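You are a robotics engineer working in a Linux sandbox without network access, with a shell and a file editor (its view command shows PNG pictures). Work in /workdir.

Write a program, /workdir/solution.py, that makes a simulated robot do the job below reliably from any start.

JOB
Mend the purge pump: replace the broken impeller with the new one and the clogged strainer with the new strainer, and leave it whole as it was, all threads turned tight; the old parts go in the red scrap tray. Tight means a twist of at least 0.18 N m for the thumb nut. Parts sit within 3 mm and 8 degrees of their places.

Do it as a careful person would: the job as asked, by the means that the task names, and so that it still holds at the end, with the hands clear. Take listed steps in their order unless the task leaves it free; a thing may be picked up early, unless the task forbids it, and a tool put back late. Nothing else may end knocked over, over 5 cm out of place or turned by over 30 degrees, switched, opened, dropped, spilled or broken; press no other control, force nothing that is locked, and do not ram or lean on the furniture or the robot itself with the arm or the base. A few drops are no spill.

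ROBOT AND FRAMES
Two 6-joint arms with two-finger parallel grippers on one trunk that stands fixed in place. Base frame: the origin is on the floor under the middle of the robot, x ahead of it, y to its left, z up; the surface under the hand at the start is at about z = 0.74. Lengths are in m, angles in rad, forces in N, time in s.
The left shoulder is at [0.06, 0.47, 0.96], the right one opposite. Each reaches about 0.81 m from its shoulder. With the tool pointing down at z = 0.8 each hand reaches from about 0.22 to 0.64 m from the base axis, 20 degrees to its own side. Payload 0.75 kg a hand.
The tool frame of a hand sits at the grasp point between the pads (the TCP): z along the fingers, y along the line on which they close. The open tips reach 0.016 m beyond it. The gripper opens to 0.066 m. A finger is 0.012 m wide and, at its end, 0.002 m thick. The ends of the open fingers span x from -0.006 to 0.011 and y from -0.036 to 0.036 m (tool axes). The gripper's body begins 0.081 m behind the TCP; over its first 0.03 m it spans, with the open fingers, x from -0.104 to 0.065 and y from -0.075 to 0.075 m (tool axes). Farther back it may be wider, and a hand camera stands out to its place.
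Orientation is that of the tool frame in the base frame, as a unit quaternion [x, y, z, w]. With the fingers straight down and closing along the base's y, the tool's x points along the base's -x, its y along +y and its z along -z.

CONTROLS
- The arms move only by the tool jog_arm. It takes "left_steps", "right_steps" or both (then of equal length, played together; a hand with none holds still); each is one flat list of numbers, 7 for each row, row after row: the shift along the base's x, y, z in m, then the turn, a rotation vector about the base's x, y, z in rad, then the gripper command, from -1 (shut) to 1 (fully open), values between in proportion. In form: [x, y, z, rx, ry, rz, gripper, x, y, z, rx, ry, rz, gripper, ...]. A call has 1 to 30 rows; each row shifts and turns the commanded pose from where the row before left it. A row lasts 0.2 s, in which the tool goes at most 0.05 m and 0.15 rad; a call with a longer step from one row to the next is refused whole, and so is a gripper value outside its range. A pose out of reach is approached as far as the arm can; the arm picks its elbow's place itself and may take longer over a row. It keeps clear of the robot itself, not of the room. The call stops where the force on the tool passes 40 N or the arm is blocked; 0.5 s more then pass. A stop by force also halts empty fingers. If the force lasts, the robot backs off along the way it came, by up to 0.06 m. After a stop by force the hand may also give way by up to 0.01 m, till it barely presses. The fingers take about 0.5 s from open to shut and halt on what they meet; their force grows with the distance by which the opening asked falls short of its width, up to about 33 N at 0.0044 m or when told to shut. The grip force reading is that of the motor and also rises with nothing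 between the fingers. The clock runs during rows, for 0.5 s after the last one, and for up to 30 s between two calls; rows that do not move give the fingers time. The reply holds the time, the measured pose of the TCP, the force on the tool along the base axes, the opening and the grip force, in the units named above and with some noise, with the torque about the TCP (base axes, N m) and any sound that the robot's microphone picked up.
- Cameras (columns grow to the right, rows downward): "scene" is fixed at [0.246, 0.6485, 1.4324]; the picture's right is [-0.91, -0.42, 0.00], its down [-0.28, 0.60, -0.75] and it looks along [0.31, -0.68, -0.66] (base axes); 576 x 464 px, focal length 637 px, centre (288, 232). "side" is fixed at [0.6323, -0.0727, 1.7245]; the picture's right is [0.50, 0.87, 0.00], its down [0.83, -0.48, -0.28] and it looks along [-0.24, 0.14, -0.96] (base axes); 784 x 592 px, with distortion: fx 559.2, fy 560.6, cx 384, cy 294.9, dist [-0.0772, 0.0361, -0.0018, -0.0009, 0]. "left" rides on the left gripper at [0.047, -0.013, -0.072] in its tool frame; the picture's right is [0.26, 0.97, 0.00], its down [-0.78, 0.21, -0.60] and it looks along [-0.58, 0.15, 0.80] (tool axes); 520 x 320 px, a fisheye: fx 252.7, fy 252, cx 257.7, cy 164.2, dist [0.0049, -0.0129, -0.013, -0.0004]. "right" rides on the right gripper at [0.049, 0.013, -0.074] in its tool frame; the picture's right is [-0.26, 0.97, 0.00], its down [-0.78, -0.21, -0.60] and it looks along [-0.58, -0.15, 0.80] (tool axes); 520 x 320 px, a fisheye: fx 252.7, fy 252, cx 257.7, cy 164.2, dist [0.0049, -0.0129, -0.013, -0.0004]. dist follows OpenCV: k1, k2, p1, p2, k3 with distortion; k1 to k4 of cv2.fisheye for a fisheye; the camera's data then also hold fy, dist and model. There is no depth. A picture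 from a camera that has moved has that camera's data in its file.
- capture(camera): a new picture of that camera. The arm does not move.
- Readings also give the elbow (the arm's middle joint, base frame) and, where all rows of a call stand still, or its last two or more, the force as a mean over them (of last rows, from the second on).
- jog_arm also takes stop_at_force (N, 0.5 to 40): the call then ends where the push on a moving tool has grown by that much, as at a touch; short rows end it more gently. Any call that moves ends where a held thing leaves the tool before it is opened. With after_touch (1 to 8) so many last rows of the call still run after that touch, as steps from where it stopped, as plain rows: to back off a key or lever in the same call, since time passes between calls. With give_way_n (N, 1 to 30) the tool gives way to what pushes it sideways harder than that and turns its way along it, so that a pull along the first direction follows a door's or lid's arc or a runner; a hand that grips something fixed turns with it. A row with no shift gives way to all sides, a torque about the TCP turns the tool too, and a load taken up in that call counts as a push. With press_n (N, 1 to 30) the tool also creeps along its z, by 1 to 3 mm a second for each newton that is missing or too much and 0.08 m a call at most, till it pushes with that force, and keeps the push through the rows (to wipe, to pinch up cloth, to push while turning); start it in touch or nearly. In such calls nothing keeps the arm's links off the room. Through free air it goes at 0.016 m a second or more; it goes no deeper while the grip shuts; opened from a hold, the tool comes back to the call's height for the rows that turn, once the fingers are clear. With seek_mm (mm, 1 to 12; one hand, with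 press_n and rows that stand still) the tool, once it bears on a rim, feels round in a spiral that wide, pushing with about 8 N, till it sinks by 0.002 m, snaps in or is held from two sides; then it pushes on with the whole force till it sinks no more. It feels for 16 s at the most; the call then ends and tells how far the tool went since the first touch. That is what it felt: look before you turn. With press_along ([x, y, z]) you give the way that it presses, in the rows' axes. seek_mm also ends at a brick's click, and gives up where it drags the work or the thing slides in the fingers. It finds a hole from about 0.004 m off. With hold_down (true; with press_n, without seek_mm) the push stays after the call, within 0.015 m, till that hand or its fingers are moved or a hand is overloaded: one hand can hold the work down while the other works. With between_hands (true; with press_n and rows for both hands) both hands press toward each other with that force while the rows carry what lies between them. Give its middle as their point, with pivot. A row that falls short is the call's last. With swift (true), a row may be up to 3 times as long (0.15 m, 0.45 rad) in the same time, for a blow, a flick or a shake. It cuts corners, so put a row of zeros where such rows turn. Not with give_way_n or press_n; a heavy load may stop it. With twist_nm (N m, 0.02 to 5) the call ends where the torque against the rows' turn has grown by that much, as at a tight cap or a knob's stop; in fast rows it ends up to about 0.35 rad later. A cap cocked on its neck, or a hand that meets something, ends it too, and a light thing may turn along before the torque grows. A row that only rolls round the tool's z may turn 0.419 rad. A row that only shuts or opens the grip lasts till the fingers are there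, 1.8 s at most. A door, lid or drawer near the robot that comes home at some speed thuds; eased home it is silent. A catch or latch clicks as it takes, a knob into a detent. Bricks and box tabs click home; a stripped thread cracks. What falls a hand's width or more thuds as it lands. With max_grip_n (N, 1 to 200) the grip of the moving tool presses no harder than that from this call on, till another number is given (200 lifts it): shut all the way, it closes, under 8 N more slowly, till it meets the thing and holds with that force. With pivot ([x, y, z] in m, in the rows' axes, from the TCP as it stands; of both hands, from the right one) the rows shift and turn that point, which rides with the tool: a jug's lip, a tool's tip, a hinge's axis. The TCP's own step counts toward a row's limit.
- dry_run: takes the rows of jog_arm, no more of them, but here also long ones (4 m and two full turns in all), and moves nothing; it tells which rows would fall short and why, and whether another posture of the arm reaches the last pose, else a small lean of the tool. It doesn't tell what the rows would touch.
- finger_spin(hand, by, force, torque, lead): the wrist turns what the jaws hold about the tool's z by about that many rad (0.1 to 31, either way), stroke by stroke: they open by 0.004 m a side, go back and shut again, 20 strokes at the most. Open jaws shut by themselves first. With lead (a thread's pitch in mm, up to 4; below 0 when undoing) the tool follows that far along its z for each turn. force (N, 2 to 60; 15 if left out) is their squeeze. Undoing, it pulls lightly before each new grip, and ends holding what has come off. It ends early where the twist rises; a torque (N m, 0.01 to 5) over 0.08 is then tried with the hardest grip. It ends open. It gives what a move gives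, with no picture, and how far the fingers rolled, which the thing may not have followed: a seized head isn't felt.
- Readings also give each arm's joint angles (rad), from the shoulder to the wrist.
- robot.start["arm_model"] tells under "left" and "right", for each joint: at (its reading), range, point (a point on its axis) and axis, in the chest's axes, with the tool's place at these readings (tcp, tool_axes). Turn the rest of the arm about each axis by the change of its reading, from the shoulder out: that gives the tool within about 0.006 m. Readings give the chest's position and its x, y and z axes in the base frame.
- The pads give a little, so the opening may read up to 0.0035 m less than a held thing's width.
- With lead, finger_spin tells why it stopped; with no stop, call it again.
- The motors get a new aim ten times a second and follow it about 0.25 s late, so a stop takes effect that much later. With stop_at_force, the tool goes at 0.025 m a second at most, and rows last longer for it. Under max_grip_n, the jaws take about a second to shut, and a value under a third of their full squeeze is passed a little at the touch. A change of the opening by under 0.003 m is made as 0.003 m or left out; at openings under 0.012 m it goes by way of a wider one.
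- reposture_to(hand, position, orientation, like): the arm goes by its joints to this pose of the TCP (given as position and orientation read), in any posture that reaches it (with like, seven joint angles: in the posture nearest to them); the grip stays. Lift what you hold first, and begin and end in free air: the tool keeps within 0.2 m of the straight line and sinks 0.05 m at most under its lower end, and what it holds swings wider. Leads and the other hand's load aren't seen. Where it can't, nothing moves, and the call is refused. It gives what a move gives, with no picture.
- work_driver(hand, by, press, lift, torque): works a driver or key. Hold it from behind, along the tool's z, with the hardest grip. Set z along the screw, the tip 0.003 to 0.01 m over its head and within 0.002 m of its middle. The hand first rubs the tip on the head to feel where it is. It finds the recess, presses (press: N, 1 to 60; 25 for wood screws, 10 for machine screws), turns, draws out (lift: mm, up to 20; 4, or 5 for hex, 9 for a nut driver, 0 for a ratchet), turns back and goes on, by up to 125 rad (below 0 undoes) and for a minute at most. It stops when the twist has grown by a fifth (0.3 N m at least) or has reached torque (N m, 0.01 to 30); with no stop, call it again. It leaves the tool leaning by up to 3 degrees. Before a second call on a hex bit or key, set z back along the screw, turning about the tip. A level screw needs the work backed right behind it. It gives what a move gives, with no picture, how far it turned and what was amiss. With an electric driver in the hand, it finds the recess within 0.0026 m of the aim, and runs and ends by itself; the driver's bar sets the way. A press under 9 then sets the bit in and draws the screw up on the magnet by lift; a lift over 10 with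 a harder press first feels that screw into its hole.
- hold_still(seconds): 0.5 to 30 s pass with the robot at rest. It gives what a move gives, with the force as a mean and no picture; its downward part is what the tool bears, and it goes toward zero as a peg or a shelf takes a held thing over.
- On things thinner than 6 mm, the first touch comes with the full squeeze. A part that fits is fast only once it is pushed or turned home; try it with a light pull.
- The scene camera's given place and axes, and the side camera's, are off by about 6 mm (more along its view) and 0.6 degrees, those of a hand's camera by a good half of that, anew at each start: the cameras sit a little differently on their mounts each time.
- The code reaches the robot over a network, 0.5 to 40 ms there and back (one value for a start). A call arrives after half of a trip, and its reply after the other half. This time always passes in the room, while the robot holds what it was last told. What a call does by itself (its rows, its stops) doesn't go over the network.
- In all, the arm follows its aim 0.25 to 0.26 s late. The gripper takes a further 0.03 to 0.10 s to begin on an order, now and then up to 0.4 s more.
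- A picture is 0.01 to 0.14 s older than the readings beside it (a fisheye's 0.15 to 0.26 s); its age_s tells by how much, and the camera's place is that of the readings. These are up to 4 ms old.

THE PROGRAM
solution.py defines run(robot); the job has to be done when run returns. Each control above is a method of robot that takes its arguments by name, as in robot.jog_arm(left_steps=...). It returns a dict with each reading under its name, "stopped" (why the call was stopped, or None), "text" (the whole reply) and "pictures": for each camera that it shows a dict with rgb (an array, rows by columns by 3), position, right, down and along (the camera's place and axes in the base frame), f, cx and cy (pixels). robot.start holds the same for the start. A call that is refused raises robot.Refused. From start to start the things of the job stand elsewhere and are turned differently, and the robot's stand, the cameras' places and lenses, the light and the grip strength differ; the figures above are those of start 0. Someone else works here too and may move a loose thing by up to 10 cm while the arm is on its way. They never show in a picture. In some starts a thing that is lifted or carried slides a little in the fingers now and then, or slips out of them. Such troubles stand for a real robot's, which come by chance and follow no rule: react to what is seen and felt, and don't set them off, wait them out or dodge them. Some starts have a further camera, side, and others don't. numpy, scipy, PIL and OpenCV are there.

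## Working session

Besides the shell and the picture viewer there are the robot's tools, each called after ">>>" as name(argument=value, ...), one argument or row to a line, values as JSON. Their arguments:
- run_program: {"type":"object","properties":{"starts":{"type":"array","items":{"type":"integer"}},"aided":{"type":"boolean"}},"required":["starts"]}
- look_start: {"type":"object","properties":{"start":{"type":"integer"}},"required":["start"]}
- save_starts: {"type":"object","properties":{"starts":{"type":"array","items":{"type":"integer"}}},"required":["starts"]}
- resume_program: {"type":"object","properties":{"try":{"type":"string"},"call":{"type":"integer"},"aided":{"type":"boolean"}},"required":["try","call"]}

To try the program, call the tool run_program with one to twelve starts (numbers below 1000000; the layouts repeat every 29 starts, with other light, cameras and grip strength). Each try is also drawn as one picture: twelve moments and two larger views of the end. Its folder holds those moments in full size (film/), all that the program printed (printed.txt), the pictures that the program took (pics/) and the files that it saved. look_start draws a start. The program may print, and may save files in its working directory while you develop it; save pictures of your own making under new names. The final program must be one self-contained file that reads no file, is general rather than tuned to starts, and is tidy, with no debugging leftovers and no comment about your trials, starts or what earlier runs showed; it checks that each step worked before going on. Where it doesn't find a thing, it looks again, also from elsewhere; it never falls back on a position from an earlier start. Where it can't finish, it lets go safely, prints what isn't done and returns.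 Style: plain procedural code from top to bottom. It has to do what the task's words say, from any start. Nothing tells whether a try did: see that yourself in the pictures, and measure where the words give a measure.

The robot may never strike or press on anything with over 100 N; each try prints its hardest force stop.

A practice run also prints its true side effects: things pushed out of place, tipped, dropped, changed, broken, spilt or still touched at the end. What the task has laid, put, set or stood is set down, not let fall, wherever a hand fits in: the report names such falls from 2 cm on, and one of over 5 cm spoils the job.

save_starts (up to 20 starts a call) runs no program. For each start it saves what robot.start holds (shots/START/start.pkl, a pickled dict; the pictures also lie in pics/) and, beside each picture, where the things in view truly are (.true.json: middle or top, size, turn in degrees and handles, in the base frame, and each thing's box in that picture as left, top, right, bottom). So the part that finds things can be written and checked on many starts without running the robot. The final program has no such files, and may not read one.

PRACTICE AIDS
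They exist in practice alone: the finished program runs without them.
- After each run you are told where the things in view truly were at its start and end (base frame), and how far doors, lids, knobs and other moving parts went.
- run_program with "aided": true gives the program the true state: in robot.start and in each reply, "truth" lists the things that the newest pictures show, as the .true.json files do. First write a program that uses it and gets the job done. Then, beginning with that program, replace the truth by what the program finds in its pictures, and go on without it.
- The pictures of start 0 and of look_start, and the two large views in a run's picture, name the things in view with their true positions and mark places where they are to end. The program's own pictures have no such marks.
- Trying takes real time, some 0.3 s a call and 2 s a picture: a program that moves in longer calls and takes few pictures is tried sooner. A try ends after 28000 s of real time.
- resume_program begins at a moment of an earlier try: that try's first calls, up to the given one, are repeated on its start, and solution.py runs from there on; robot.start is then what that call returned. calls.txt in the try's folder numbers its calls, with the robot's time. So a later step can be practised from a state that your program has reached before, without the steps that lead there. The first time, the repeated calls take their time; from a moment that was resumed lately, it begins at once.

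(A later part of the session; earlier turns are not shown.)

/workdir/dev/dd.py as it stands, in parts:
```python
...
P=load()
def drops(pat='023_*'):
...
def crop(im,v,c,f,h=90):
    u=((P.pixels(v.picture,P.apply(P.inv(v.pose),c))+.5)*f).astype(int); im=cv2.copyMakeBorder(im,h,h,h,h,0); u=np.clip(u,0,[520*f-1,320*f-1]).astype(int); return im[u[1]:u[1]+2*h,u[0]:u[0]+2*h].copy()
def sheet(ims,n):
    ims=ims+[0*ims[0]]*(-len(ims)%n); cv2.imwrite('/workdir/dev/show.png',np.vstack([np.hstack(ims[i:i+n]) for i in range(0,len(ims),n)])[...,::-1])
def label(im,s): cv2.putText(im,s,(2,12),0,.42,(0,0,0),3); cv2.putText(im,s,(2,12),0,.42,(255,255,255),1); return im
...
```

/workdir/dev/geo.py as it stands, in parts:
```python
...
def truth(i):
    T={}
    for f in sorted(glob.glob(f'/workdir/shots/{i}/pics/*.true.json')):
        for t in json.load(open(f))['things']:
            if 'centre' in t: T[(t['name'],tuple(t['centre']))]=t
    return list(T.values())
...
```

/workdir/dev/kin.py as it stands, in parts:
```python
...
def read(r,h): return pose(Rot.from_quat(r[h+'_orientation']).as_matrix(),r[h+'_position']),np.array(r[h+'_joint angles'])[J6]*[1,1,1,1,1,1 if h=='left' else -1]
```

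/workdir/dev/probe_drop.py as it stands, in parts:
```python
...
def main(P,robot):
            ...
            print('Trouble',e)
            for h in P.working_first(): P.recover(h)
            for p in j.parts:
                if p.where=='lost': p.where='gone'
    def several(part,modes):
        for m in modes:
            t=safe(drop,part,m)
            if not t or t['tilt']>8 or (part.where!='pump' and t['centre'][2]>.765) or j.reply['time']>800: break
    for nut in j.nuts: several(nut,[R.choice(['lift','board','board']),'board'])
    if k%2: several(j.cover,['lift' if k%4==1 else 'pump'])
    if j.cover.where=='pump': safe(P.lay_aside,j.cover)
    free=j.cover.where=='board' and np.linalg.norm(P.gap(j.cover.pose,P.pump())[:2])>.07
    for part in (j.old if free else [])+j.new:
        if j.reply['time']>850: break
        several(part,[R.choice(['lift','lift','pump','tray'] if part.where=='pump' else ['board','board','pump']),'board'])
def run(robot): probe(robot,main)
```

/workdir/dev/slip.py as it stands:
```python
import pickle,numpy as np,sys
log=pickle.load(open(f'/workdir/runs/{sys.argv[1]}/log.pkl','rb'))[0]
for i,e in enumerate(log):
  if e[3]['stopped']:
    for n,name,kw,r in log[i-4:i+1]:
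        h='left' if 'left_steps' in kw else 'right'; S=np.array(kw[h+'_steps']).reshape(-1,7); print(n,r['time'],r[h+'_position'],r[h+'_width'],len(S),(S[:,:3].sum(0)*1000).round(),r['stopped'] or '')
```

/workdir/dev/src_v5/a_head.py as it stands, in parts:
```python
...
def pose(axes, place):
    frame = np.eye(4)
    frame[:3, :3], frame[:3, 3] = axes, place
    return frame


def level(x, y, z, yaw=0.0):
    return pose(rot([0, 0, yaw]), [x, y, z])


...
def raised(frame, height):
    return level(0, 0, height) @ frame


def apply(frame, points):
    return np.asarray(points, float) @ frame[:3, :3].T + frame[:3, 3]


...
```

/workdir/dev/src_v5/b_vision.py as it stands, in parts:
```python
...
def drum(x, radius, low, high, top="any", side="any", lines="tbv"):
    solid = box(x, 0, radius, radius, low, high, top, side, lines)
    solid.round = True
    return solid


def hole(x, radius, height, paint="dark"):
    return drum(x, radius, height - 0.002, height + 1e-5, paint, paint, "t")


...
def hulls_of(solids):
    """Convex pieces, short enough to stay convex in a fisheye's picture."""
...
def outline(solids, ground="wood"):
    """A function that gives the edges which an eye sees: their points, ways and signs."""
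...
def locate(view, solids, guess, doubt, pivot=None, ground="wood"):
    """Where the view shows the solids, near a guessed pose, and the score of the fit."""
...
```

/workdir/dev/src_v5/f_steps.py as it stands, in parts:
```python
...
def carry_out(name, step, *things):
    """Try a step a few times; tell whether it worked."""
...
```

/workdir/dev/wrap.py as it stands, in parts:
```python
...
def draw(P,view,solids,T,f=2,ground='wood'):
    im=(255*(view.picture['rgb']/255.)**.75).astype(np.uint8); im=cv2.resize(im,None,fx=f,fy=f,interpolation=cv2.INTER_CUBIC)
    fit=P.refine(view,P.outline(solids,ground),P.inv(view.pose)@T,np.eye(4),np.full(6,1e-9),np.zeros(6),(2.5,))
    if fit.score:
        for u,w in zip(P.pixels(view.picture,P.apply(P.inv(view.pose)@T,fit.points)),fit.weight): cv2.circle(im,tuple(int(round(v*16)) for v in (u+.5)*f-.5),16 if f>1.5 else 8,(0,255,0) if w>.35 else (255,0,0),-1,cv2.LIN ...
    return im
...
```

View /workdir/dev/show.png

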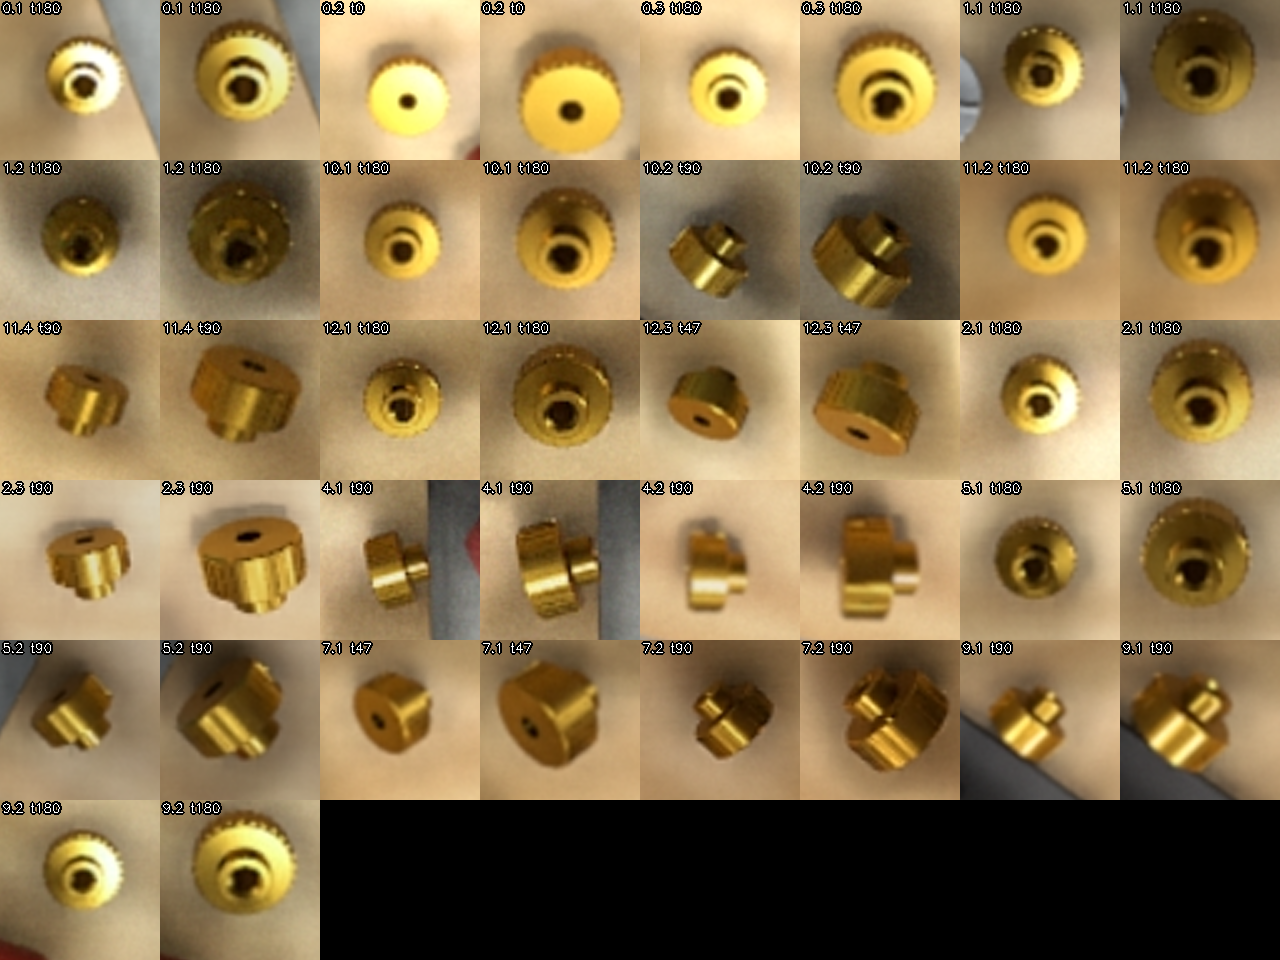

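```bash
cd /workdir; cat > dev/hy.py <<'EOF'
from dd import *
from numpy import pi
def poses(shape,rests,guess):
    points=np.vstack(P.hulls_of(shape))
    for tilt in rests:
        for turn in np.linspace(0,2*pi,10 if shape[0].round and 0<tilt<3 else 2-shape[0].round,endpoint=False):
            fr=P.pose(P.rot([0,0,turn])@P.rot([tilt,0,0]),0); pl=P.apply(fr,points)
            yield tilt,guess@P.level(*-pl.mean(0)[:2],-pl[:,2].min())@fr
NUT=[P.drum(0,.013,.0077,.0185,'brass','knurl'),P.drum(0,.006,0,.0077,'brass','knurl','bv'),P.hole(0,.0028,.0185),P.drum(0,.0036,-1e-5,.002,'dark','dark','b')]
if __name__=='__main__':
  R=np.random.default_rng(1); ims=[]
  for d in drops():
    if 'nut' not in d.name or not d.near: continue
    z=P.BOARD+(.074 if d.c[2]>.8 else 0); s='%-5s t%-3d'%(d.id,d.truth['tilt']); t=time.time()
    for v in d.near:
        g=P.level(*(d.c[:2]+R.normal(size=2)*.005),z); best={}
        for tilt,fr in poses(NUT,(0,.82,pi/2,pi),g):
            T,sc=P.locate(v,NUT,fr,[.008,.008,.003,.02,.02,.25],P.raised(g,.01))
            if sc>best.get(tilt,(0,))[0]: best[tilt]=(sc,T)
        k=max(best,key=lambda k:best[k][0]); s+=' | '+' '.join('%.2f'%b[0] for b in best.values())+(' ok ' if abs(np.degrees(k)-d.truth['tilt'])<9 else ' BAD')
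        if v is d.near[1]: ims.append(label(crop(draw(P,v,NUT,best[k][1],2.5),v,d.c,2.5,80),d.id))
    print(s,'%.0fs'%(time.time()-t))
  sheet(ims,8)
EOF
cd dev; python3 hy.py
```

```text
0.1   t180 | 0.51 0.46 0.41 0.66 ok  | 0.44 0.51 0.48 0.55 ok  | 0.56 0.52 0.43 0.63 ok  10s
0.2   t0   | 0.60 0.43 0.37 0.41 ok  | 0.72 0.47 0.42 0.41 ok  | 0.68 0.49 0.41 0.43 ok  10s
0.3   t180 | 0.54 0.45 0.38 0.66 ok  | 0.48 0.44 0.39 0.58 ok  | 0.50 0.49 0.43 0.62 ok  10s
1.1   t180 | 0.51 0.49 0.45 0.64 ok  | 0.63 0.46 0.46 0.64 ok  | 0.58 0.48 0.44 0.70 ok  10s
1.2   t180 | 0.50 0.48 0.45 0.64 ok  | 0.44 0.42 0.45 0.60 ok  | 0.50 0.47 0.44 0.62 ok  10s
10.1  t180 | 0.52 0.48 0.47 0.72 ok  | 0.52 0.45 0.44 0.57 ok  | 0.60 0.50 0.43 0.67 ok  10s
10.2  t90  | 0.28 0.42 0.56 0.30 ok  | 0.39 0.48 0.53 0.33 ok  | 0.33 0.43 0.57 0.37 ok  10s
11.1  t0   | 0.61 0.48 0.37 0.40 ok  | 0.70 0.41 0.34 0.27 ok  | 0.68 0.51 0.40 0.39 ok  9s
11.2  t180 | 0.52 0.41 0.40 0.70 ok  | 0.50 0.44 0.42 0.55 ok  | 0.51 0.50 0.41 0.70 ok  10s
11.3  t0   | 0.66 0.51 0.42 0.40 ok  | 0.61 0.45 0.41 0.26 ok  | 0.64 0.45 0.42 0.43 ok  10s
11.4  t90  | 0.34 0.39 0.62 0.31 ok  | 0.31 0.34 0.63 0.32 ok  | 0.32 0.35 0.56 0.24 ok  10s
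12.1  t180 | 0.62 0.53 0.50 0.58 BAD | 0.56 0.44 0.48 0.65 ok  | 0.54 0.50 0.44 0.54 BAD 9s
12.2  t0   | 0.61 0.49 0.46 0.46 ok  | 0.62 0.43 0.42 0.30 ok  | 0.68 0.48 0.45 0.39 ok  9s
12.3  t47  | 0.33 0.67 0.50 0.35 ok  | 0.28 0.63 0.42 0.29 ok  | 0.34 0.73 0.54 0.32 ok  9s
2.1   t180 | 0.42 0.46 0.46 0.61 ok  | 0.59 0.47 0.43 0.60 ok  | 0.53 0.52 0.44 0.59 ok  9s
2.2   t0   | 0.76 0.58 0.67 0.44 ok  | 0.63 0.41 0.38 0.30 ok  | 0.68 0.46 0.40 0.45 ok  8s
2.3   t90  | 0.34 0.45 0.67 0.33 ok  | 0.33 0.44 0.66 0.29 ok  | 0.27 0.35 0.55 0.31 ok  9s
4.1   t90  | 0.27 0.40 0.66 0.30 ok  | 0.28 0.40 0.55 0.30 ok  | 0.28 0.40 0.65 0.34 ok  9s
4.2   t90  | 0.34 0.39 0.54 0.34 ok  | 0.32 0.37 0.50 0.30 ok  | 0.29 0.42 0.47 0.33 ok  9s
5.1   t180 | 0.54 0.46 0.42 0.65 ok  | 0.48 0.44 0.50 0.57 ok  | 0.58 0.48 0.41 0.67 ok  9s
5.2   t90  | 0.32 0.39 0.56 0.30 ok  | 0.26 0.37 0.58 0.25 ok  | 0.30 0.39 0.61 0.30 ok  9s
7.1   t47  | 0.39 0.62 0.39 0.32 ok  | 0.30 0.55 0.34 0.29 ok  | 0.42 0.68 0.41 0.37 ok  9s
7.2   t90  | 0.34 0.46 0.53 0.34 ok  | 0.29 0.47 0.52 0.31 ok  | 0.26 0.36 0.55 0.25 ok  9s
9.1   t90  | 0.33 0.43 0.46 0.36 ok  | 0.31 0.38 0.49 0.31 ok  | 0.35 0.41 0.61 0.30 ok  9s
9.2   t180 | 0.56 0.53 0.45 0.67 ok  | 0.48 0.47 0.40 0.56 ok  | 0.52 0.48 0.45 0.63 ok  9s
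```

View /workdir/dev/show.png

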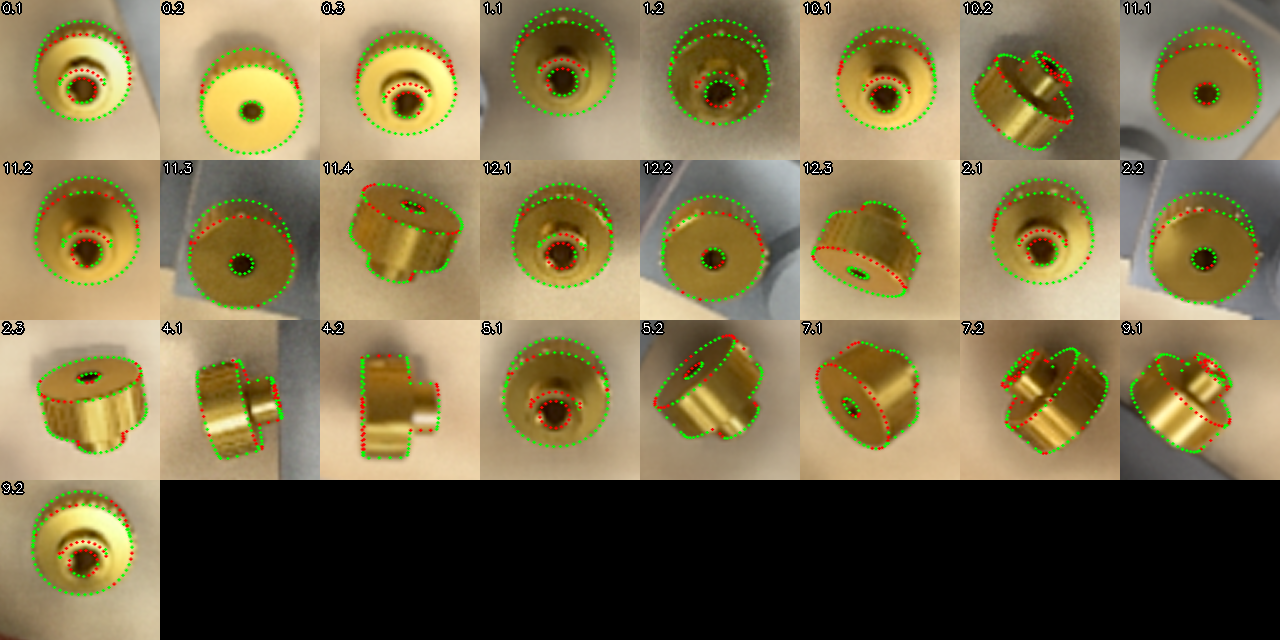

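```bash
cd /workdir/dev; cat > hy2.py <<'EOF'
from hy import *
P.PAINT['bronze']=(40,254,.1,2)
def N(top,r,lines,h=.0077): return [P.drum(0,.013,h,.0185,'brass','knurl'),P.drum(0,.006,0,h,top,'knurl',lines),P.hole(0,.0028,.0185),P.drum(0,r,-1e-5,.002,'dark','dark','b')]
DD=[d for d in drops() if 'nut' in d.name and d.truth['tilt'] in(0,180)]
for var in (('brass',.0036,'bv'),('bronze',.0036,'bv'),('bronze',.0034,'bv',.007),('bronze',.0034,'btv',.0074)):
  S=N(*var); R=np.random.default_rng(1); out={0:[],180:[]}
  for d in DD:
    z=P.BOARD+(.074 if d.c[2]>.8 else 0)
    for v in d.near[::2]:
        g=P.level(*(d.c[:2]+R.normal(size=2)*.005),z); e=[]
        for tilt,fr in poses(S,(0,pi),g):
            T,sc=P.locate(v,S,fr,[.008,.008,.003,.02,.02,.25],P.raised(g,.01)); e.append(sc*len(P.outline(S)((P.inv(T)@v.pose)[:3,3])[0])**.5)
        out[d.truth['tilt']].append(e[1]/e[0])
  print(var,np.sort(out[0]).round(2)[-5:],np.sort(out[180]).round(2)[:6])
EOF
python3 hy2.py
```

```text
('brass', 0.0036, 'bv') [0.71 0.72 0.72 0.73 0.73] [1.02 1.07 1.19 1.23 1.24 1.25]
('bronze', 0.0036, 'bv') [0.66 0.68 0.7  0.7  0.75] [0.99 1.13 1.19 1.22 1.23 1.25]
('bronze', 0.0034, 'bv', 0.007) [0.66 0.7  0.72 0.73 0.74] [1.04 1.11 1.13 1.19 1.24 1.26]
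('bronze', 0.0034, 'btv', 0.0074) [0.66 0.67 0.67 0.68 0.75] [1.   1.11 1.12 1.18 1.21 1.22]
```

```bash
cd /workdir; python3 - <<'EOF'
s=open('dev/probe_drop.py').read()
i=s.index("    for nut in j.nuts: several"); k=s.index("def run(robot)")
s=s[:i]+"""    for part in j.nuts+[j.cover]: P.carry_out(part.name,P.lay_aside,part)
    for part in j.old: part.hand=j.tray.hand
    for part in j.old[::1-2*(k%2)]+j.new:
        several(part,[R.choice(['lift','lift','pump']),R.choice(['lift','pump','tray']),'board'] if part.where=='pump' else [R.choice(['board','pump']),'board'])
"""+s[k:]
s=s.replace("j.reply['time']>800","j.reply['time']>900")
open('dev/probe_drop2.py','w').write(s)
EOF
cp dev/probe_drop2.py solution.py
```

```text
(no output)
```

>>> run_program(
  starts=[0,2,4,10,11,29],
  aided=true,
)

```text
start 0: the program ran to its end; ended at 712 s after 429 calls; force stops 0; side effects: pp strainer on the floor; pp impeller old was dropped, not set down; picture: runs/024_start0/film.png
truly, at the start (base frame, m): purge pump body middle [0.377, 0.006, 0.793], turned -70.0 degrees; new impeller middle [0.442, 0.201, 0.762], turned -112.0 degrees; new strainer middle [0.416, -0.16, 0.763], turned -87.0 degrees; pump cover middle [0.377, 0.006, 0.826], turned -70.0 degrees; thumb nut middle [0.355, 0.068, 0.832], turned -70.0 degrees; thumb nut middle [0.399, -0.056, 0.832], turned -70.0 degrees; red scrap tray top [0.557, -0.109, 0.753], turned 28.0 degrees; purge pump parts board middle [0.43, -0.02, 0.744], turned -90.0 degrees; red scrap tray middle [0.557, -0.109, 0.761], turned 28.0 degrees; folded teal t-shirt middle [0.373, -0.458, 0.771], turned -89.0 degrees; folded teal t-shirt middle [0.367, -0.452, 0.75], turned -91.0 degrees; red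 long-sleeved top middle [0.5, 0.398, 0.768], its own corners (two of the hem, then the upper outer ends) [[0.513, 0.314, 0.744], [0.469, 0.323, 0.741], [0.427, 0.402, 0.755], [0.498, 0.458, 0.755]], the middle of its top edge [0.419, 0.419, 0.753], 15% lying open
truly, at the end (base frame, m): purge pump body middle [0.381, 0.004, 0.793], turned -70.0 degrees; new impeller middle [0.449, 0.219, 0.762], turned -169.0 degrees; new strainer middle [-0.084, 0.48, 0.012], turned 18.0 degrees; pump cover middle [0.541, 0.183, 0.76], turned -92.0 degrees; thumb nut middle [0.362, 0.228, 0.758], turned 124.0 degrees; thumb nut middle [0.437, -0.253, 0.758], turned -31.0 degrees; broken impeller middle [0.32, 0.029, 0.771], turned -75.0 degrees; clogged strainer middle [0.393, -0.019, 0.822], turned -131.0 degrees; red scrap tray top [0.559, -0.11, 0.753], turned 28.0 degrees; folded teal t-shirt middle [0.373, -0.458, 0.771], turned -89.0 degrees; folded teal t-shirt middle [0.367, -0.452, 0.75], turned -91.0 degrees; red long-sleeved top middle [0.5, 0.398, 0.768], its own corners (two of the hem, then the upper outer ends) [[0.513, 0.314, 0.744], [0.469, 0.323, 0.741], [0.427, 0.402, 0.755], [0.498, 0.458, 0.755]], the middle of its top edge [0.419, 0.419, 0.753], 15% lying open; purge pump parts board middle [0.432, -0.022, 0.744], turned -90.0 degrees; yellow t-shirt middle [0.594, -0.445, 0.769], its own corners (two of the hem, then the upper outer ends) [[0.642, -0.465, 0.742], [0.576, -0.459, 0.741], [0.508, -0.465, 0.741], [0.659, -0.407, 0.741]], the middle of its top edge [0.539, -0.43, 0.762], 20% lying open; red scrap tray middle [0.559, -0.11, 0.761], turned 28.0 degrees; purge pump leaflet middle [0.804, -0.003, 0.873], turned -99.0 degrees

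start 2: the program ran to its end; ended at 701 s after 440 calls; force stops 0; side effects: pp strainer old was dropped, not set down; picture: runs/024_start2/film.png
truly, at the start (base frame, m): purge pump body middle [0.349, -0.078, 0.793], turned -76.0 degrees; new impeller middle [0.485, 0.022, 0.762], turned 127.0 degrees; new strainer middle [0.371, 0.106, 0.763], turned -143.0 degrees; pump cover middle [0.349, -0.078, 0.826], turned -76.0 degrees; thumb nut middle [0.333, -0.014, 0.832], turned -76.0 degrees; thumb nut middle [0.365, -0.142, 0.832], turned -76.0 degrees; red scrap tray top [0.524, -0.115, 0.753], turned 88.0 degrees; purge pump parts board middle [0.43, -0.07, 0.744], turned -90.0 degrees; red scrap tray middle [0.524, -0.115, 0.761], turned 88.0 degrees; folded teal t-shirt middle [0.373, -0.508, 0.771], turned -89.0 degrees; folded teal t-shirt middle [0.367, -0.502, 0.75], turned -91.0 degrees; red long-sleeved top middle [0.5, 0.348, 0.768], its own corners (two of the hem, then the upper outer ends) [[0.513, 0.264, 0.744], [0.469, 0.273, 0.741], [0.427, 0.352, 0.755], [0.498, 0.408, 0.755]], the middle of its top edge [0.419, 0.369, 0.753], 15% lying open
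truly, at the end (base frame, m): purge pump body middle [0.352, -0.08, 0.793], turned -76.0 degrees; new impeller middle [0.335, 0.18, 0.762], turned 100.0 degrees; new strainer middle [0.44, -0.006, 0.761], turned -45.0 degrees; pump cover middle [0.443, -0.295, 0.76], turned -30.0 degrees; thumb nut middle [0.422, 0.175, 0.758], turned 43.0 degrees; thumb nut middle [0.317, -0.335, 0.758], turned -11.0 degrees; broken impeller middle [0.336, -0.072, 0.831], turned -67.0 degrees; red scrap tray top [0.526, -0.117, 0.753], turned 88.0 degrees; purge pump parts board middle [0.432, -0.072, 0.744], turned -90.0 degrees; red scrap tray middle [0.526, -0.117, 0.761], turned 88.0 degrees; red long-sleeved top middle [0.5, 0.348, 0.768], its own corners (two of the hem, then the upper outer ends) [[0.513, 0.264, 0.744], [0.469, 0.273, 0.741], [0.427, 0.352, 0.755], [0.498, 0.408, 0.755]], the middle of its top edge [0.419, 0.369, 0.753], 15% lying open; purge pump leaflet middle [0.823, -0.117, 0.873], turned -88.0 degrees

start 4: the program ran to its end; ended at 740 s after 458 calls; force stops 0; side effects: pp impeller old was dropped, not set down; picture: runs/024_start4/film.png
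truly, at the start (base frame, m): purge pump body middle [0.397, -0.006, 0.793], turned -97.0 degrees; new impeller middle [0.547, 0.239, 0.762], turned -50.0 degrees; new strainer middle [0.339, 0.178, 0.763], turned -176.0 degrees; pump cover middle [0.397, -0.006, 0.826], turned -97.0 degrees; thumb nut middle [0.405, 0.06, 0.832], turned -97.0 degrees; thumb nut middle [0.389, -0.071, 0.832], turned -97.0 degrees; red scrap tray top [0.5, -0.205, 0.753], turned -90.0 degrees; purge pump parts board middle [0.43, 0.03, 0.744], turned -90.0 degrees; red scrap tray middle [0.5, -0.205, 0.761], turned -90.0 degrees; folded teal t-shirt middle [0.373, -0.408, 0.771], turned -89.0 degrees; folded teal t-shirt middle [0.367, -0.403, 0.75], turned -91.0 degrees
truly, at the end (base frame, m): purge pump body middle [0.397, -0.005, 0.793], turned -97.0 degrees; new impeller middle [0.505, 0.267, 0.762], turned -40.0 degrees; new strainer middle [0.376, 0.207, 0.761], turned 173.0 degrees; pump cover middle [0.344, -0.199, 0.76], turned -60.0 degrees; thumb nut middle [0.432, 0.236, 0.758], turned 70.0 degrees; thumb nut middle [0.409, -0.153, 0.758], turned 1.0 degrees; broken impeller middle [0.512, -0.007, 0.762], turned -101.0 degrees; clogged strainer middle [0.419, -0.011, 0.829], turned -11.0 degrees; red scrap tray top [0.5, -0.205, 0.753], turned -90.0 degrees; purge pump parts board middle [0.431, 0.03, 0.744], turned -90.0 degrees; folded teal t-shirt middle [0.373, -0.408, 0.771], turned -89.0 degrees; folded teal t-shirt middle [0.367, -0.403, 0.75], turned -91.0 degrees; red long-sleeved top middle [0.5, 0.448, 0.768], its own corners (two of the hem, then the upper outer ends) [[0.513, 0.364, 0.744], [0.469, 0.373, 0.741], [0.427, 0.452, 0.755], [0.498, 0.508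, 0.755]], the middle of its top edge [0.419, 0.469, 0.753], 15% lying open; yellow t-shirt middle [0.593, -0.395, 0.769], its own corners (two of the hem, then the upper outer ends) [[0.642, -0.415, 0.742], [0.576, -0.41, 0.741], [0.508, -0.415, 0.741], [0.659, -0.357, 0.741]], the middle of its top edge [0.539, -0.38, 0.762], 20% lying open; red scrap tray middle [0.5, -0.205, 0.761], turned -90.0 degrees

start 10: the program ran to its end; ended at 632 s after 408 calls; force stops 0; side effects: pp strainer old was dropped, not set down; picture: runs/024_start10/film.png
truly, at the start (base frame, m): purge pump body middle [0.42, 0.0, 0.793], turned -83.0 degrees; new impeller middle [0.512, 0.153, 0.762], turned -34.0 degrees; new strainer middle [0.369, 0.147, 0.763], turned 112.0 degrees; pump cover middle [0.42, 0.0, 0.826], turned -83.0 degrees; thumb nut middle [0.412, 0.066, 0.832], turned -83.0 degrees; thumb nut middle [0.428, -0.065, 0.832], turned -83.0 degrees; red scrap tray top [0.5, -0.205, 0.753], turned -90.0 degrees; red scrap tray middle [0.5, -0.205, 0.761], turned -90.0 degrees; purge pump parts board middle [0.43, 0.03, 0.744], turned -90.0 degrees; folded teal t-shirt middle [0.373, -0.408, 0.771], turned -89.0 degrees; folded teal t-shirt middle [0.367, -0.403, 0.75], turned -91.0 degrees; yellow t-shirt middle [0.593, -0.395, 0.769], its own corners (two of the hem, then the upper outer ends) [[0.642, -0.415, 0.742], [0.576, -0.41, 0.741], [0.508, -0.415, 0.741], [0.659, -0.357, 0.741]], the middle of its top edge [0.539, -0.38, 0.762], 20% lying open; red long-sleeved top middle [0.5, 0.448, 0.768], its own corners (two of the hem, then the upper outer ends) [[0.513, 0.364, 0.744], [0.469, 0.373, 0.741], [0.427, 0.452, 0.755],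 [0.498, 0.508, 0.755]], the middle of its top edge [0.419, 0.469, 0.753], 15% lying open
truly, at the end (base frame, m): purge pump body middle [0.423, 0.0, 0.793], turned -82.0 degrees; new impeller middle [0.486, 0.17, 0.762], turned -33.0 degrees; new strainer middle [0.419, -0.042, 0.829], turned 106.0 degrees; pump cover middle [0.33, -0.176, 0.76], turned -74.0 degrees; thumb nut middle [0.434, 0.235, 0.758], turned 97.0 degrees; thumb nut middle [0.309, -0.024, 0.758], turned 9.0 degrees; broken impeller middle [0.542, 0.095, 0.762], turned -82.0 degrees; clogged strainer middle [0.727, 0.065, 0.752], turned 171.0 degrees; red scrap tray top [0.502, -0.207, 0.753], turned -90.0 degrees; purge pump parts board middle [0.432, 0.028, 0.744], turned -90.0 degrees; red scrap tray middle [0.502, -0.207, 0.761], turned -90.0 degrees; red long-sleeved top middle [0.5, 0.448, 0.768], its own corners (two of the hem, then the upper outer ends) [[0.513, 0.364, 0.744], [0.469, 0.373, 0.741], [0.427, 0.452, 0.755], [0.498, 0.508, 0.755]], the middle of its top edge [0.419, 0.469, 0.753], 15% lying open; folded teal t-shirt middle [0.373, -0.408, 0.771], turned -89.0 degrees; folded teal t-shirt middle [0.367, -0.403, 0.75], turned -91.0 degrees

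start 11: the program ran to its end; ended at 656 s after 417 calls; force stops 0; side effects: pp strainer on the floor; pp impeller is still touched; picture: runs/024_start11/film.png
truly, at the start (base frame, m): purge pump body middle [0.407, 0.0, 0.793], turned -71.0 degrees; new impeller middle [0.562, 0.057, 0.762], turned 26.0 degrees; new strainer middle [0.394, 0.179, 0.763], turned -108.0 degrees; pump cover middle [0.407, 0.0, 0.826], turned -71.0 degrees; thumb nut middle [0.386, 0.062, 0.832], turned -71.0 degrees; thumb nut middle [0.428, -0.063, 0.832], turned -71.0 degrees; red scrap tray top [0.499, -0.256, 0.753], turned -90.0 degrees; red scrap tray middle [0.499, -0.256, 0.761], turned -90.0 degrees; purge pump parts board middle [0.431, -0.02, 0.744], turned -90.0 degrees; red long-sleeved top middle [0.5, 0.398, 0.768], its own corners (two of the hem, then the upper outer ends) [[0.513, 0.314, 0.744], [0.469, 0.323, 0.741], [0.427, 0.402, 0.755], [0.498, 0.458, 0.755]], the middle of its top edge [0.419, 0.419, 0.753], 15% lying open; folded teal t-shirt middle [0.373, -0.458, 0.771], turned -89.0 degrees; folded teal t-shirt middle [0.367, -0.452, 0.75], turned -91.0 degrees; yellow t-shirt middle [0.594, -0.445, 0.769], its own corners (two of the hem, then the upper outer ends) [[0.642, -0.465, 0.742], [0.576, -0.459, 0.741], [0.508, -0.465, 0.741], [0.659, -0.407, 0.741]], the middle of its top edge [0.539, -0.43, 0.762], 20% lying open
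truly, at the end (base frame, m): purge pump body middle [0.407, 0.0, 0.793], turned -70.0 degrees; new impeller middle [0.107, -0.018, 0.153], turned -40.0 degrees; new strainer middle [0.374, 0.591, 0.012], turned 135.0 degrees; pump cover middle [0.343, -0.215, 0.76], turned -75.0 degrees; thumb nut middle [0.462, 0.227, 0.758], turned 91.0 degrees; thumb nut middle [0.487, -0.135, 0.758], turned -156.0 degrees; broken impeller middle [0.419, 0.048, 0.828], turned -62.0 degrees; clogged strainer middle [0.42, -0.026, 0.822], turned -75.0 degrees; red scrap tray top [0.5, -0.256, 0.753], turned -90.0 degrees; red scrap tray middle [0.5, -0.256, 0.761], turned -90.0 degrees; purge pump parts board middle [0.431, -0.021, 0.744], turned -90.0 degrees; red long-sleeved top middle [0.5, 0.398, 0.768], its own corners (two of the hem, then the upper outer ends) [[0.513, 0.314, 0.744], [0.469, 0.323, 0.741], [0.427, 0.402, 0.755], [0.498, 0.458, 0.755]], the middle of its top edge [0.419, 0.419, 0.753], 15% lying open; folded teal t-shirt middle [0.373, -0.458, 0.771], turned -89.0 degrees; folded teal t-shirt middle [0.367, -0.452, 0.75], turned -91.0 degrees; yellow t-shirt middle [0.594, -0.445, 0.769], its own corners (two of the hem, then the upper outer ends) [[0.642, -0.465, 0.742], [0.576, -0.459, 0.741], [0.508, -0.465, 0.741], [0.659, -0.407, 0.741]], the middle of its top edge [0.539, -0.43, 0.762], 20% lying open; purge pump leaflet middle [0.818, -0.141, 0.873], turned -109.0 degrees

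start 29: the program ran to its end; ended at 698 s after 435 calls; force stops 0; side effects: none; picture: runs/024_start29/film.png
truly, at the start (base frame, m): purge pump body middle [0.377, 0.006, 0.793], turned -70.0 degrees; new impeller middle [0.442, 0.201, 0.762], turned -112.0 degrees; new strainer middle [0.416, -0.16, 0.763], turned -87.0 degrees; pump cover middle [0.377, 0.006, 0.826], turned -70.0 degrees; thumb nut middle [0.355, 0.068, 0.832], turned -70.0 degrees; thumb nut middle [0.399, -0.056, 0.832], turned -70.0 degrees; red scrap tray top [0.557, -0.109, 0.753], turned 28.0 degrees; purge pump parts board middle [0.43, -0.02, 0.744], turned -90.0 degrees; red scrap tray middle [0.557, -0.109, 0.761], turned 28.0 degrees; red long-sleeved top middle [0.5, 0.398, 0.768], its own corners (two of the hem, then the upper outer ends) [[0.513, 0.314, 0.744], [0.469, 0.323, 0.741], [0.427, 0.402, 0.755], [0.498, 0.458, 0.755]], the middle of its top edge [0.419, 0.419, 0.753], 15% lying open
truly, at the end (base frame, m): purge pump body middle [0.375, 0.009, 0.793], turned -68.0 degrees; new impeller middle [0.434, 0.174, 0.762], turned -115.0 degrees; new strainer middle [0.418, -0.117, 0.763], turned 44.0 degrees; pump cover middle [0.538, 0.185, 0.76], turned -92.0 degrees; thumb nut middle [0.363, 0.227, 0.758], turned 123.0 degrees; thumb nut middle [0.436, -0.252, 0.758], turned -38.0 degrees; broken impeller middle [0.366, 0.029, 0.816], turned -68.0 degrees; clogged strainer middle [0.377, -0.003, 0.829], turned -6.0 degrees; red scrap tray top [0.558, -0.109, 0.753], turned 28.0 degrees; purge pump parts board middle [0.431, -0.021, 0.744], turned -90.0 degrees; red scrap tray middle [0.558, -0.109, 0.761], turned 28.0 degrees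; red long-sleeved top middle [0.5, 0.398, 0.768], its own corners (two of the hem, then the upper outer ends) [[0.513, 0.314, 0.744], [0.469, 0.323, 0.741], [0.427, 0.402, 0.755], [0.498, 0.458, 0.755]], the middle of its top edge [0.419, 0.419, 0.753], 15% lying open; folded teal t-shirt middle [0.373, -0.458, 0.771], turned -89.0 degrees; folded teal t-shirt middle [0.367, -0.452, 0.75], turned -91.0 degrees; yellow t-shirt middle [0.594, -0.445, 0.769], its own corners (two of the hem, then the upper outer ends) [[0.642, -0.465, 0.742], [0.576, -0.459, 0.741], [0.508, -0.465, 0.741], [0.659, -0.407, 0.741]], the middle of its top edge [0.539, -0.43, 0.762], 20% lying open; purge pump leaflet middle [0.804, -0.003, 0.873], turned -99.0 degrees
```

```bash
cd /workdir; for d in runs/024_start*; do echo "== ${d##*start}"; grep -E "^DROP|^Trouble|Error" $d/out.txt | cut -c1-170; done
```

```text
== 0
DROP 1 broken impeller from 336.6 28.3 863.9 to 320 29 771 y-75 t129 in pump -41.0 -49.1 22.0
DROP 2 clogged strainer from 391.5 -20.1 852.1 to 393 -19 822 y-131 t49 in pump 28.8 3.0 73.0
DROP 3 new impeller from 411.2 25.6 866.5 to 519 51 762 y174 t0 in pump 7.1 145.5 13.0
DROP 4 new impeller from 448.4 221.8 869.1 to 449 219 762 y-169 t0 in pump -174.7 138.5 13.0
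DROP 5 new strainer from 365.0 -28.8 864.9 to -84 480 12 y18 t90 in pump -605.2 -270.0 -737.0
== 10
DROP 1 broken impeller from 447.7 44.4 865.2 to 542 95 762 y-82 t0 in pump -79.7 127.5 13.0
Trouble the right arm can't go that way smoothly
DROP 2 clogged strainer from 428.2 -29.7 853.5 to 727 65 752 y171 t90 in pump -26.1 306.9 3.0
DROP 3 new impeller from 513.5 262.4 867.3 to 510 262 762 y-35 t0 in pump -248.8 116.4 13.0
Trouble the new impeller does not show where it was
DROP 4 new strainer from 424.9 -43.2 868.0 to 419 -42 829 y106 t0 in pump 41.3 -12.2 80.0
== 11
DROP 1 clogged strainer from 418.1 -25.9 849.3 to 410 4 826 y106 t86 in pump -0.9 2.9 77.0
DROP 2 broken impeller from 398.4 21.7 840.7 to 399 21 816 y-72 t0 in pump -20.3 -2.1 67.0
DROP 3 broken impeller from 416.3 47.7 873.5 to 419 48 828 y-62 t0 in pump -38.7 25.8 79.0
DROP 4 new impeller from 398.4 -12.7 865.2 to 107 -18 153 y-40 t129 in pump -80.0 -290.4 -596.0
DROP 5 new strainer from 362.1 26.8 862.9 to 374 591 12 y135 t90 in pump -565.9 163.5 -737.0
== 2
Trouble trying to cover: the right arm stopped in row 14 (right hand): the held thing left the tool; the commanded pose is now the measured one
DROP 1 broken impeller from 330.8 -62.4 874.5 to 337 -73 831 y-68 t8 in pump -9.1 -10.9 82.0
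DROP 2 clogged strainer from 310.7 -44.2 862.8 to 199 -91 58 y-45 t90 in pump -25.6 -150.2 -691.0
DROP 3 new impeller from 333.4 172.5 862.1 to 330 174 762 y97 t0 in pump -250.7 41.4 13.0
DROP 4 new impeller from 332.4 181.9 866.1 to 335 180 762 y100 t0 in pump -255.3 47.8 13.0
DROP 5 new strainer from 394.2 -86.1 858.1 to 440 -6 761 y-45 t90 in pump -49.3 104.3 12.0
== 29
DROP 1 clogged strainer from 373.1 13.0 866.1 to 373 12 829 y-65 t10 in pump -1.4 -0.2 80.0
Trouble the fingers did not close on the broken impeller
DROP 2 new impeller from 426.2 181.1 870.2 to 434 173 762 y-115 t0 in pump -126.1 117.1 13.0
DROP 3 new impeller from 433.1 180.6 864.6 to 434 174 762 y-115 t0 in pump -127.1 117.5 13.0
DROP 4 new strainer from 395.3 -170.3 866.3 to 418 -117 763 y44 t180 in pump 136.1 -7.7 14.0
== 4
DROP 1 broken impeller from 448.7 -3.9 867.1 to 513 -8 762 y-101 t131 in pump -9.1 112.0 13.0
DROP 2 clogged strainer from 397.5 -34.2 858.2 to 419 -11 829 y-11 t180 in pump 5.2 18.9 80.0
DROP 3 new impeller from 337.8 29.4 872.0 to 325 25 762 y-52 t0 in pump -19.5 -78.7 13.0
DROP 4 new impeller from 507.8 267.3 867.8 to 505 267 762 y-40 t0 in pump -281.0 71.8 13.0
DROP 5 new strainer from 367.7 175.7 869.4 to 364 173 763 y-169 t0 in pump -171.1 -57.2 14.0
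DROP 6 new strainer from 375.9 173.1 865.6 to 376 207 761 y173 t90 in pump -206.3 -49.3 12.0
```

```bash
cd /workdir; python3 dev/slip.py 024_start2; cd dev; cat > /tmp/v.py <<'EOF'
import sys; sys.path.insert(0,'/workdir/dev')
from dd import *
ims=[]
for d in drops('024_*'):
    if d.truth['tilt'] or d.c[2]>.78 or d.id in('10.1','4.5','0.4'):
        for v in d.near[:2]: ims.append(label(crop(cv2.resize(v.picture['rgb'],None,fx=2,fy=2,interpolation=cv2.INTER_CUBIC),v,d.c,2,90),'%s t%d'%(d.id,d.truth['tilt'])))
sheet(ims,8)
EOF
python3 /tmp/v.py
```

```text
247 407.1 [0.3634, -0.1128, 0.8592] 0.0345 7 [-0. -1.  7.] 
248 409.0 [0.3633, -0.1131, 0.8685] 0.0345 7 [-0.  0.  9.] 
249 410.9 [0.3629, -0.1139, 0.8781] 0.0345 7 [-0. -1.  9.] 
251 414.1 [0.3618, -0.1146, 0.8986] 0.0345 4 [-0. -1. 22.] 
252 417.3 [0.4714, -0.3077, 0.8235] 0.0 14 [ 109. -193.  -83.] stopped in row 14 (right hand): the held thing left the tool; the commanded pose is now the measured one
```

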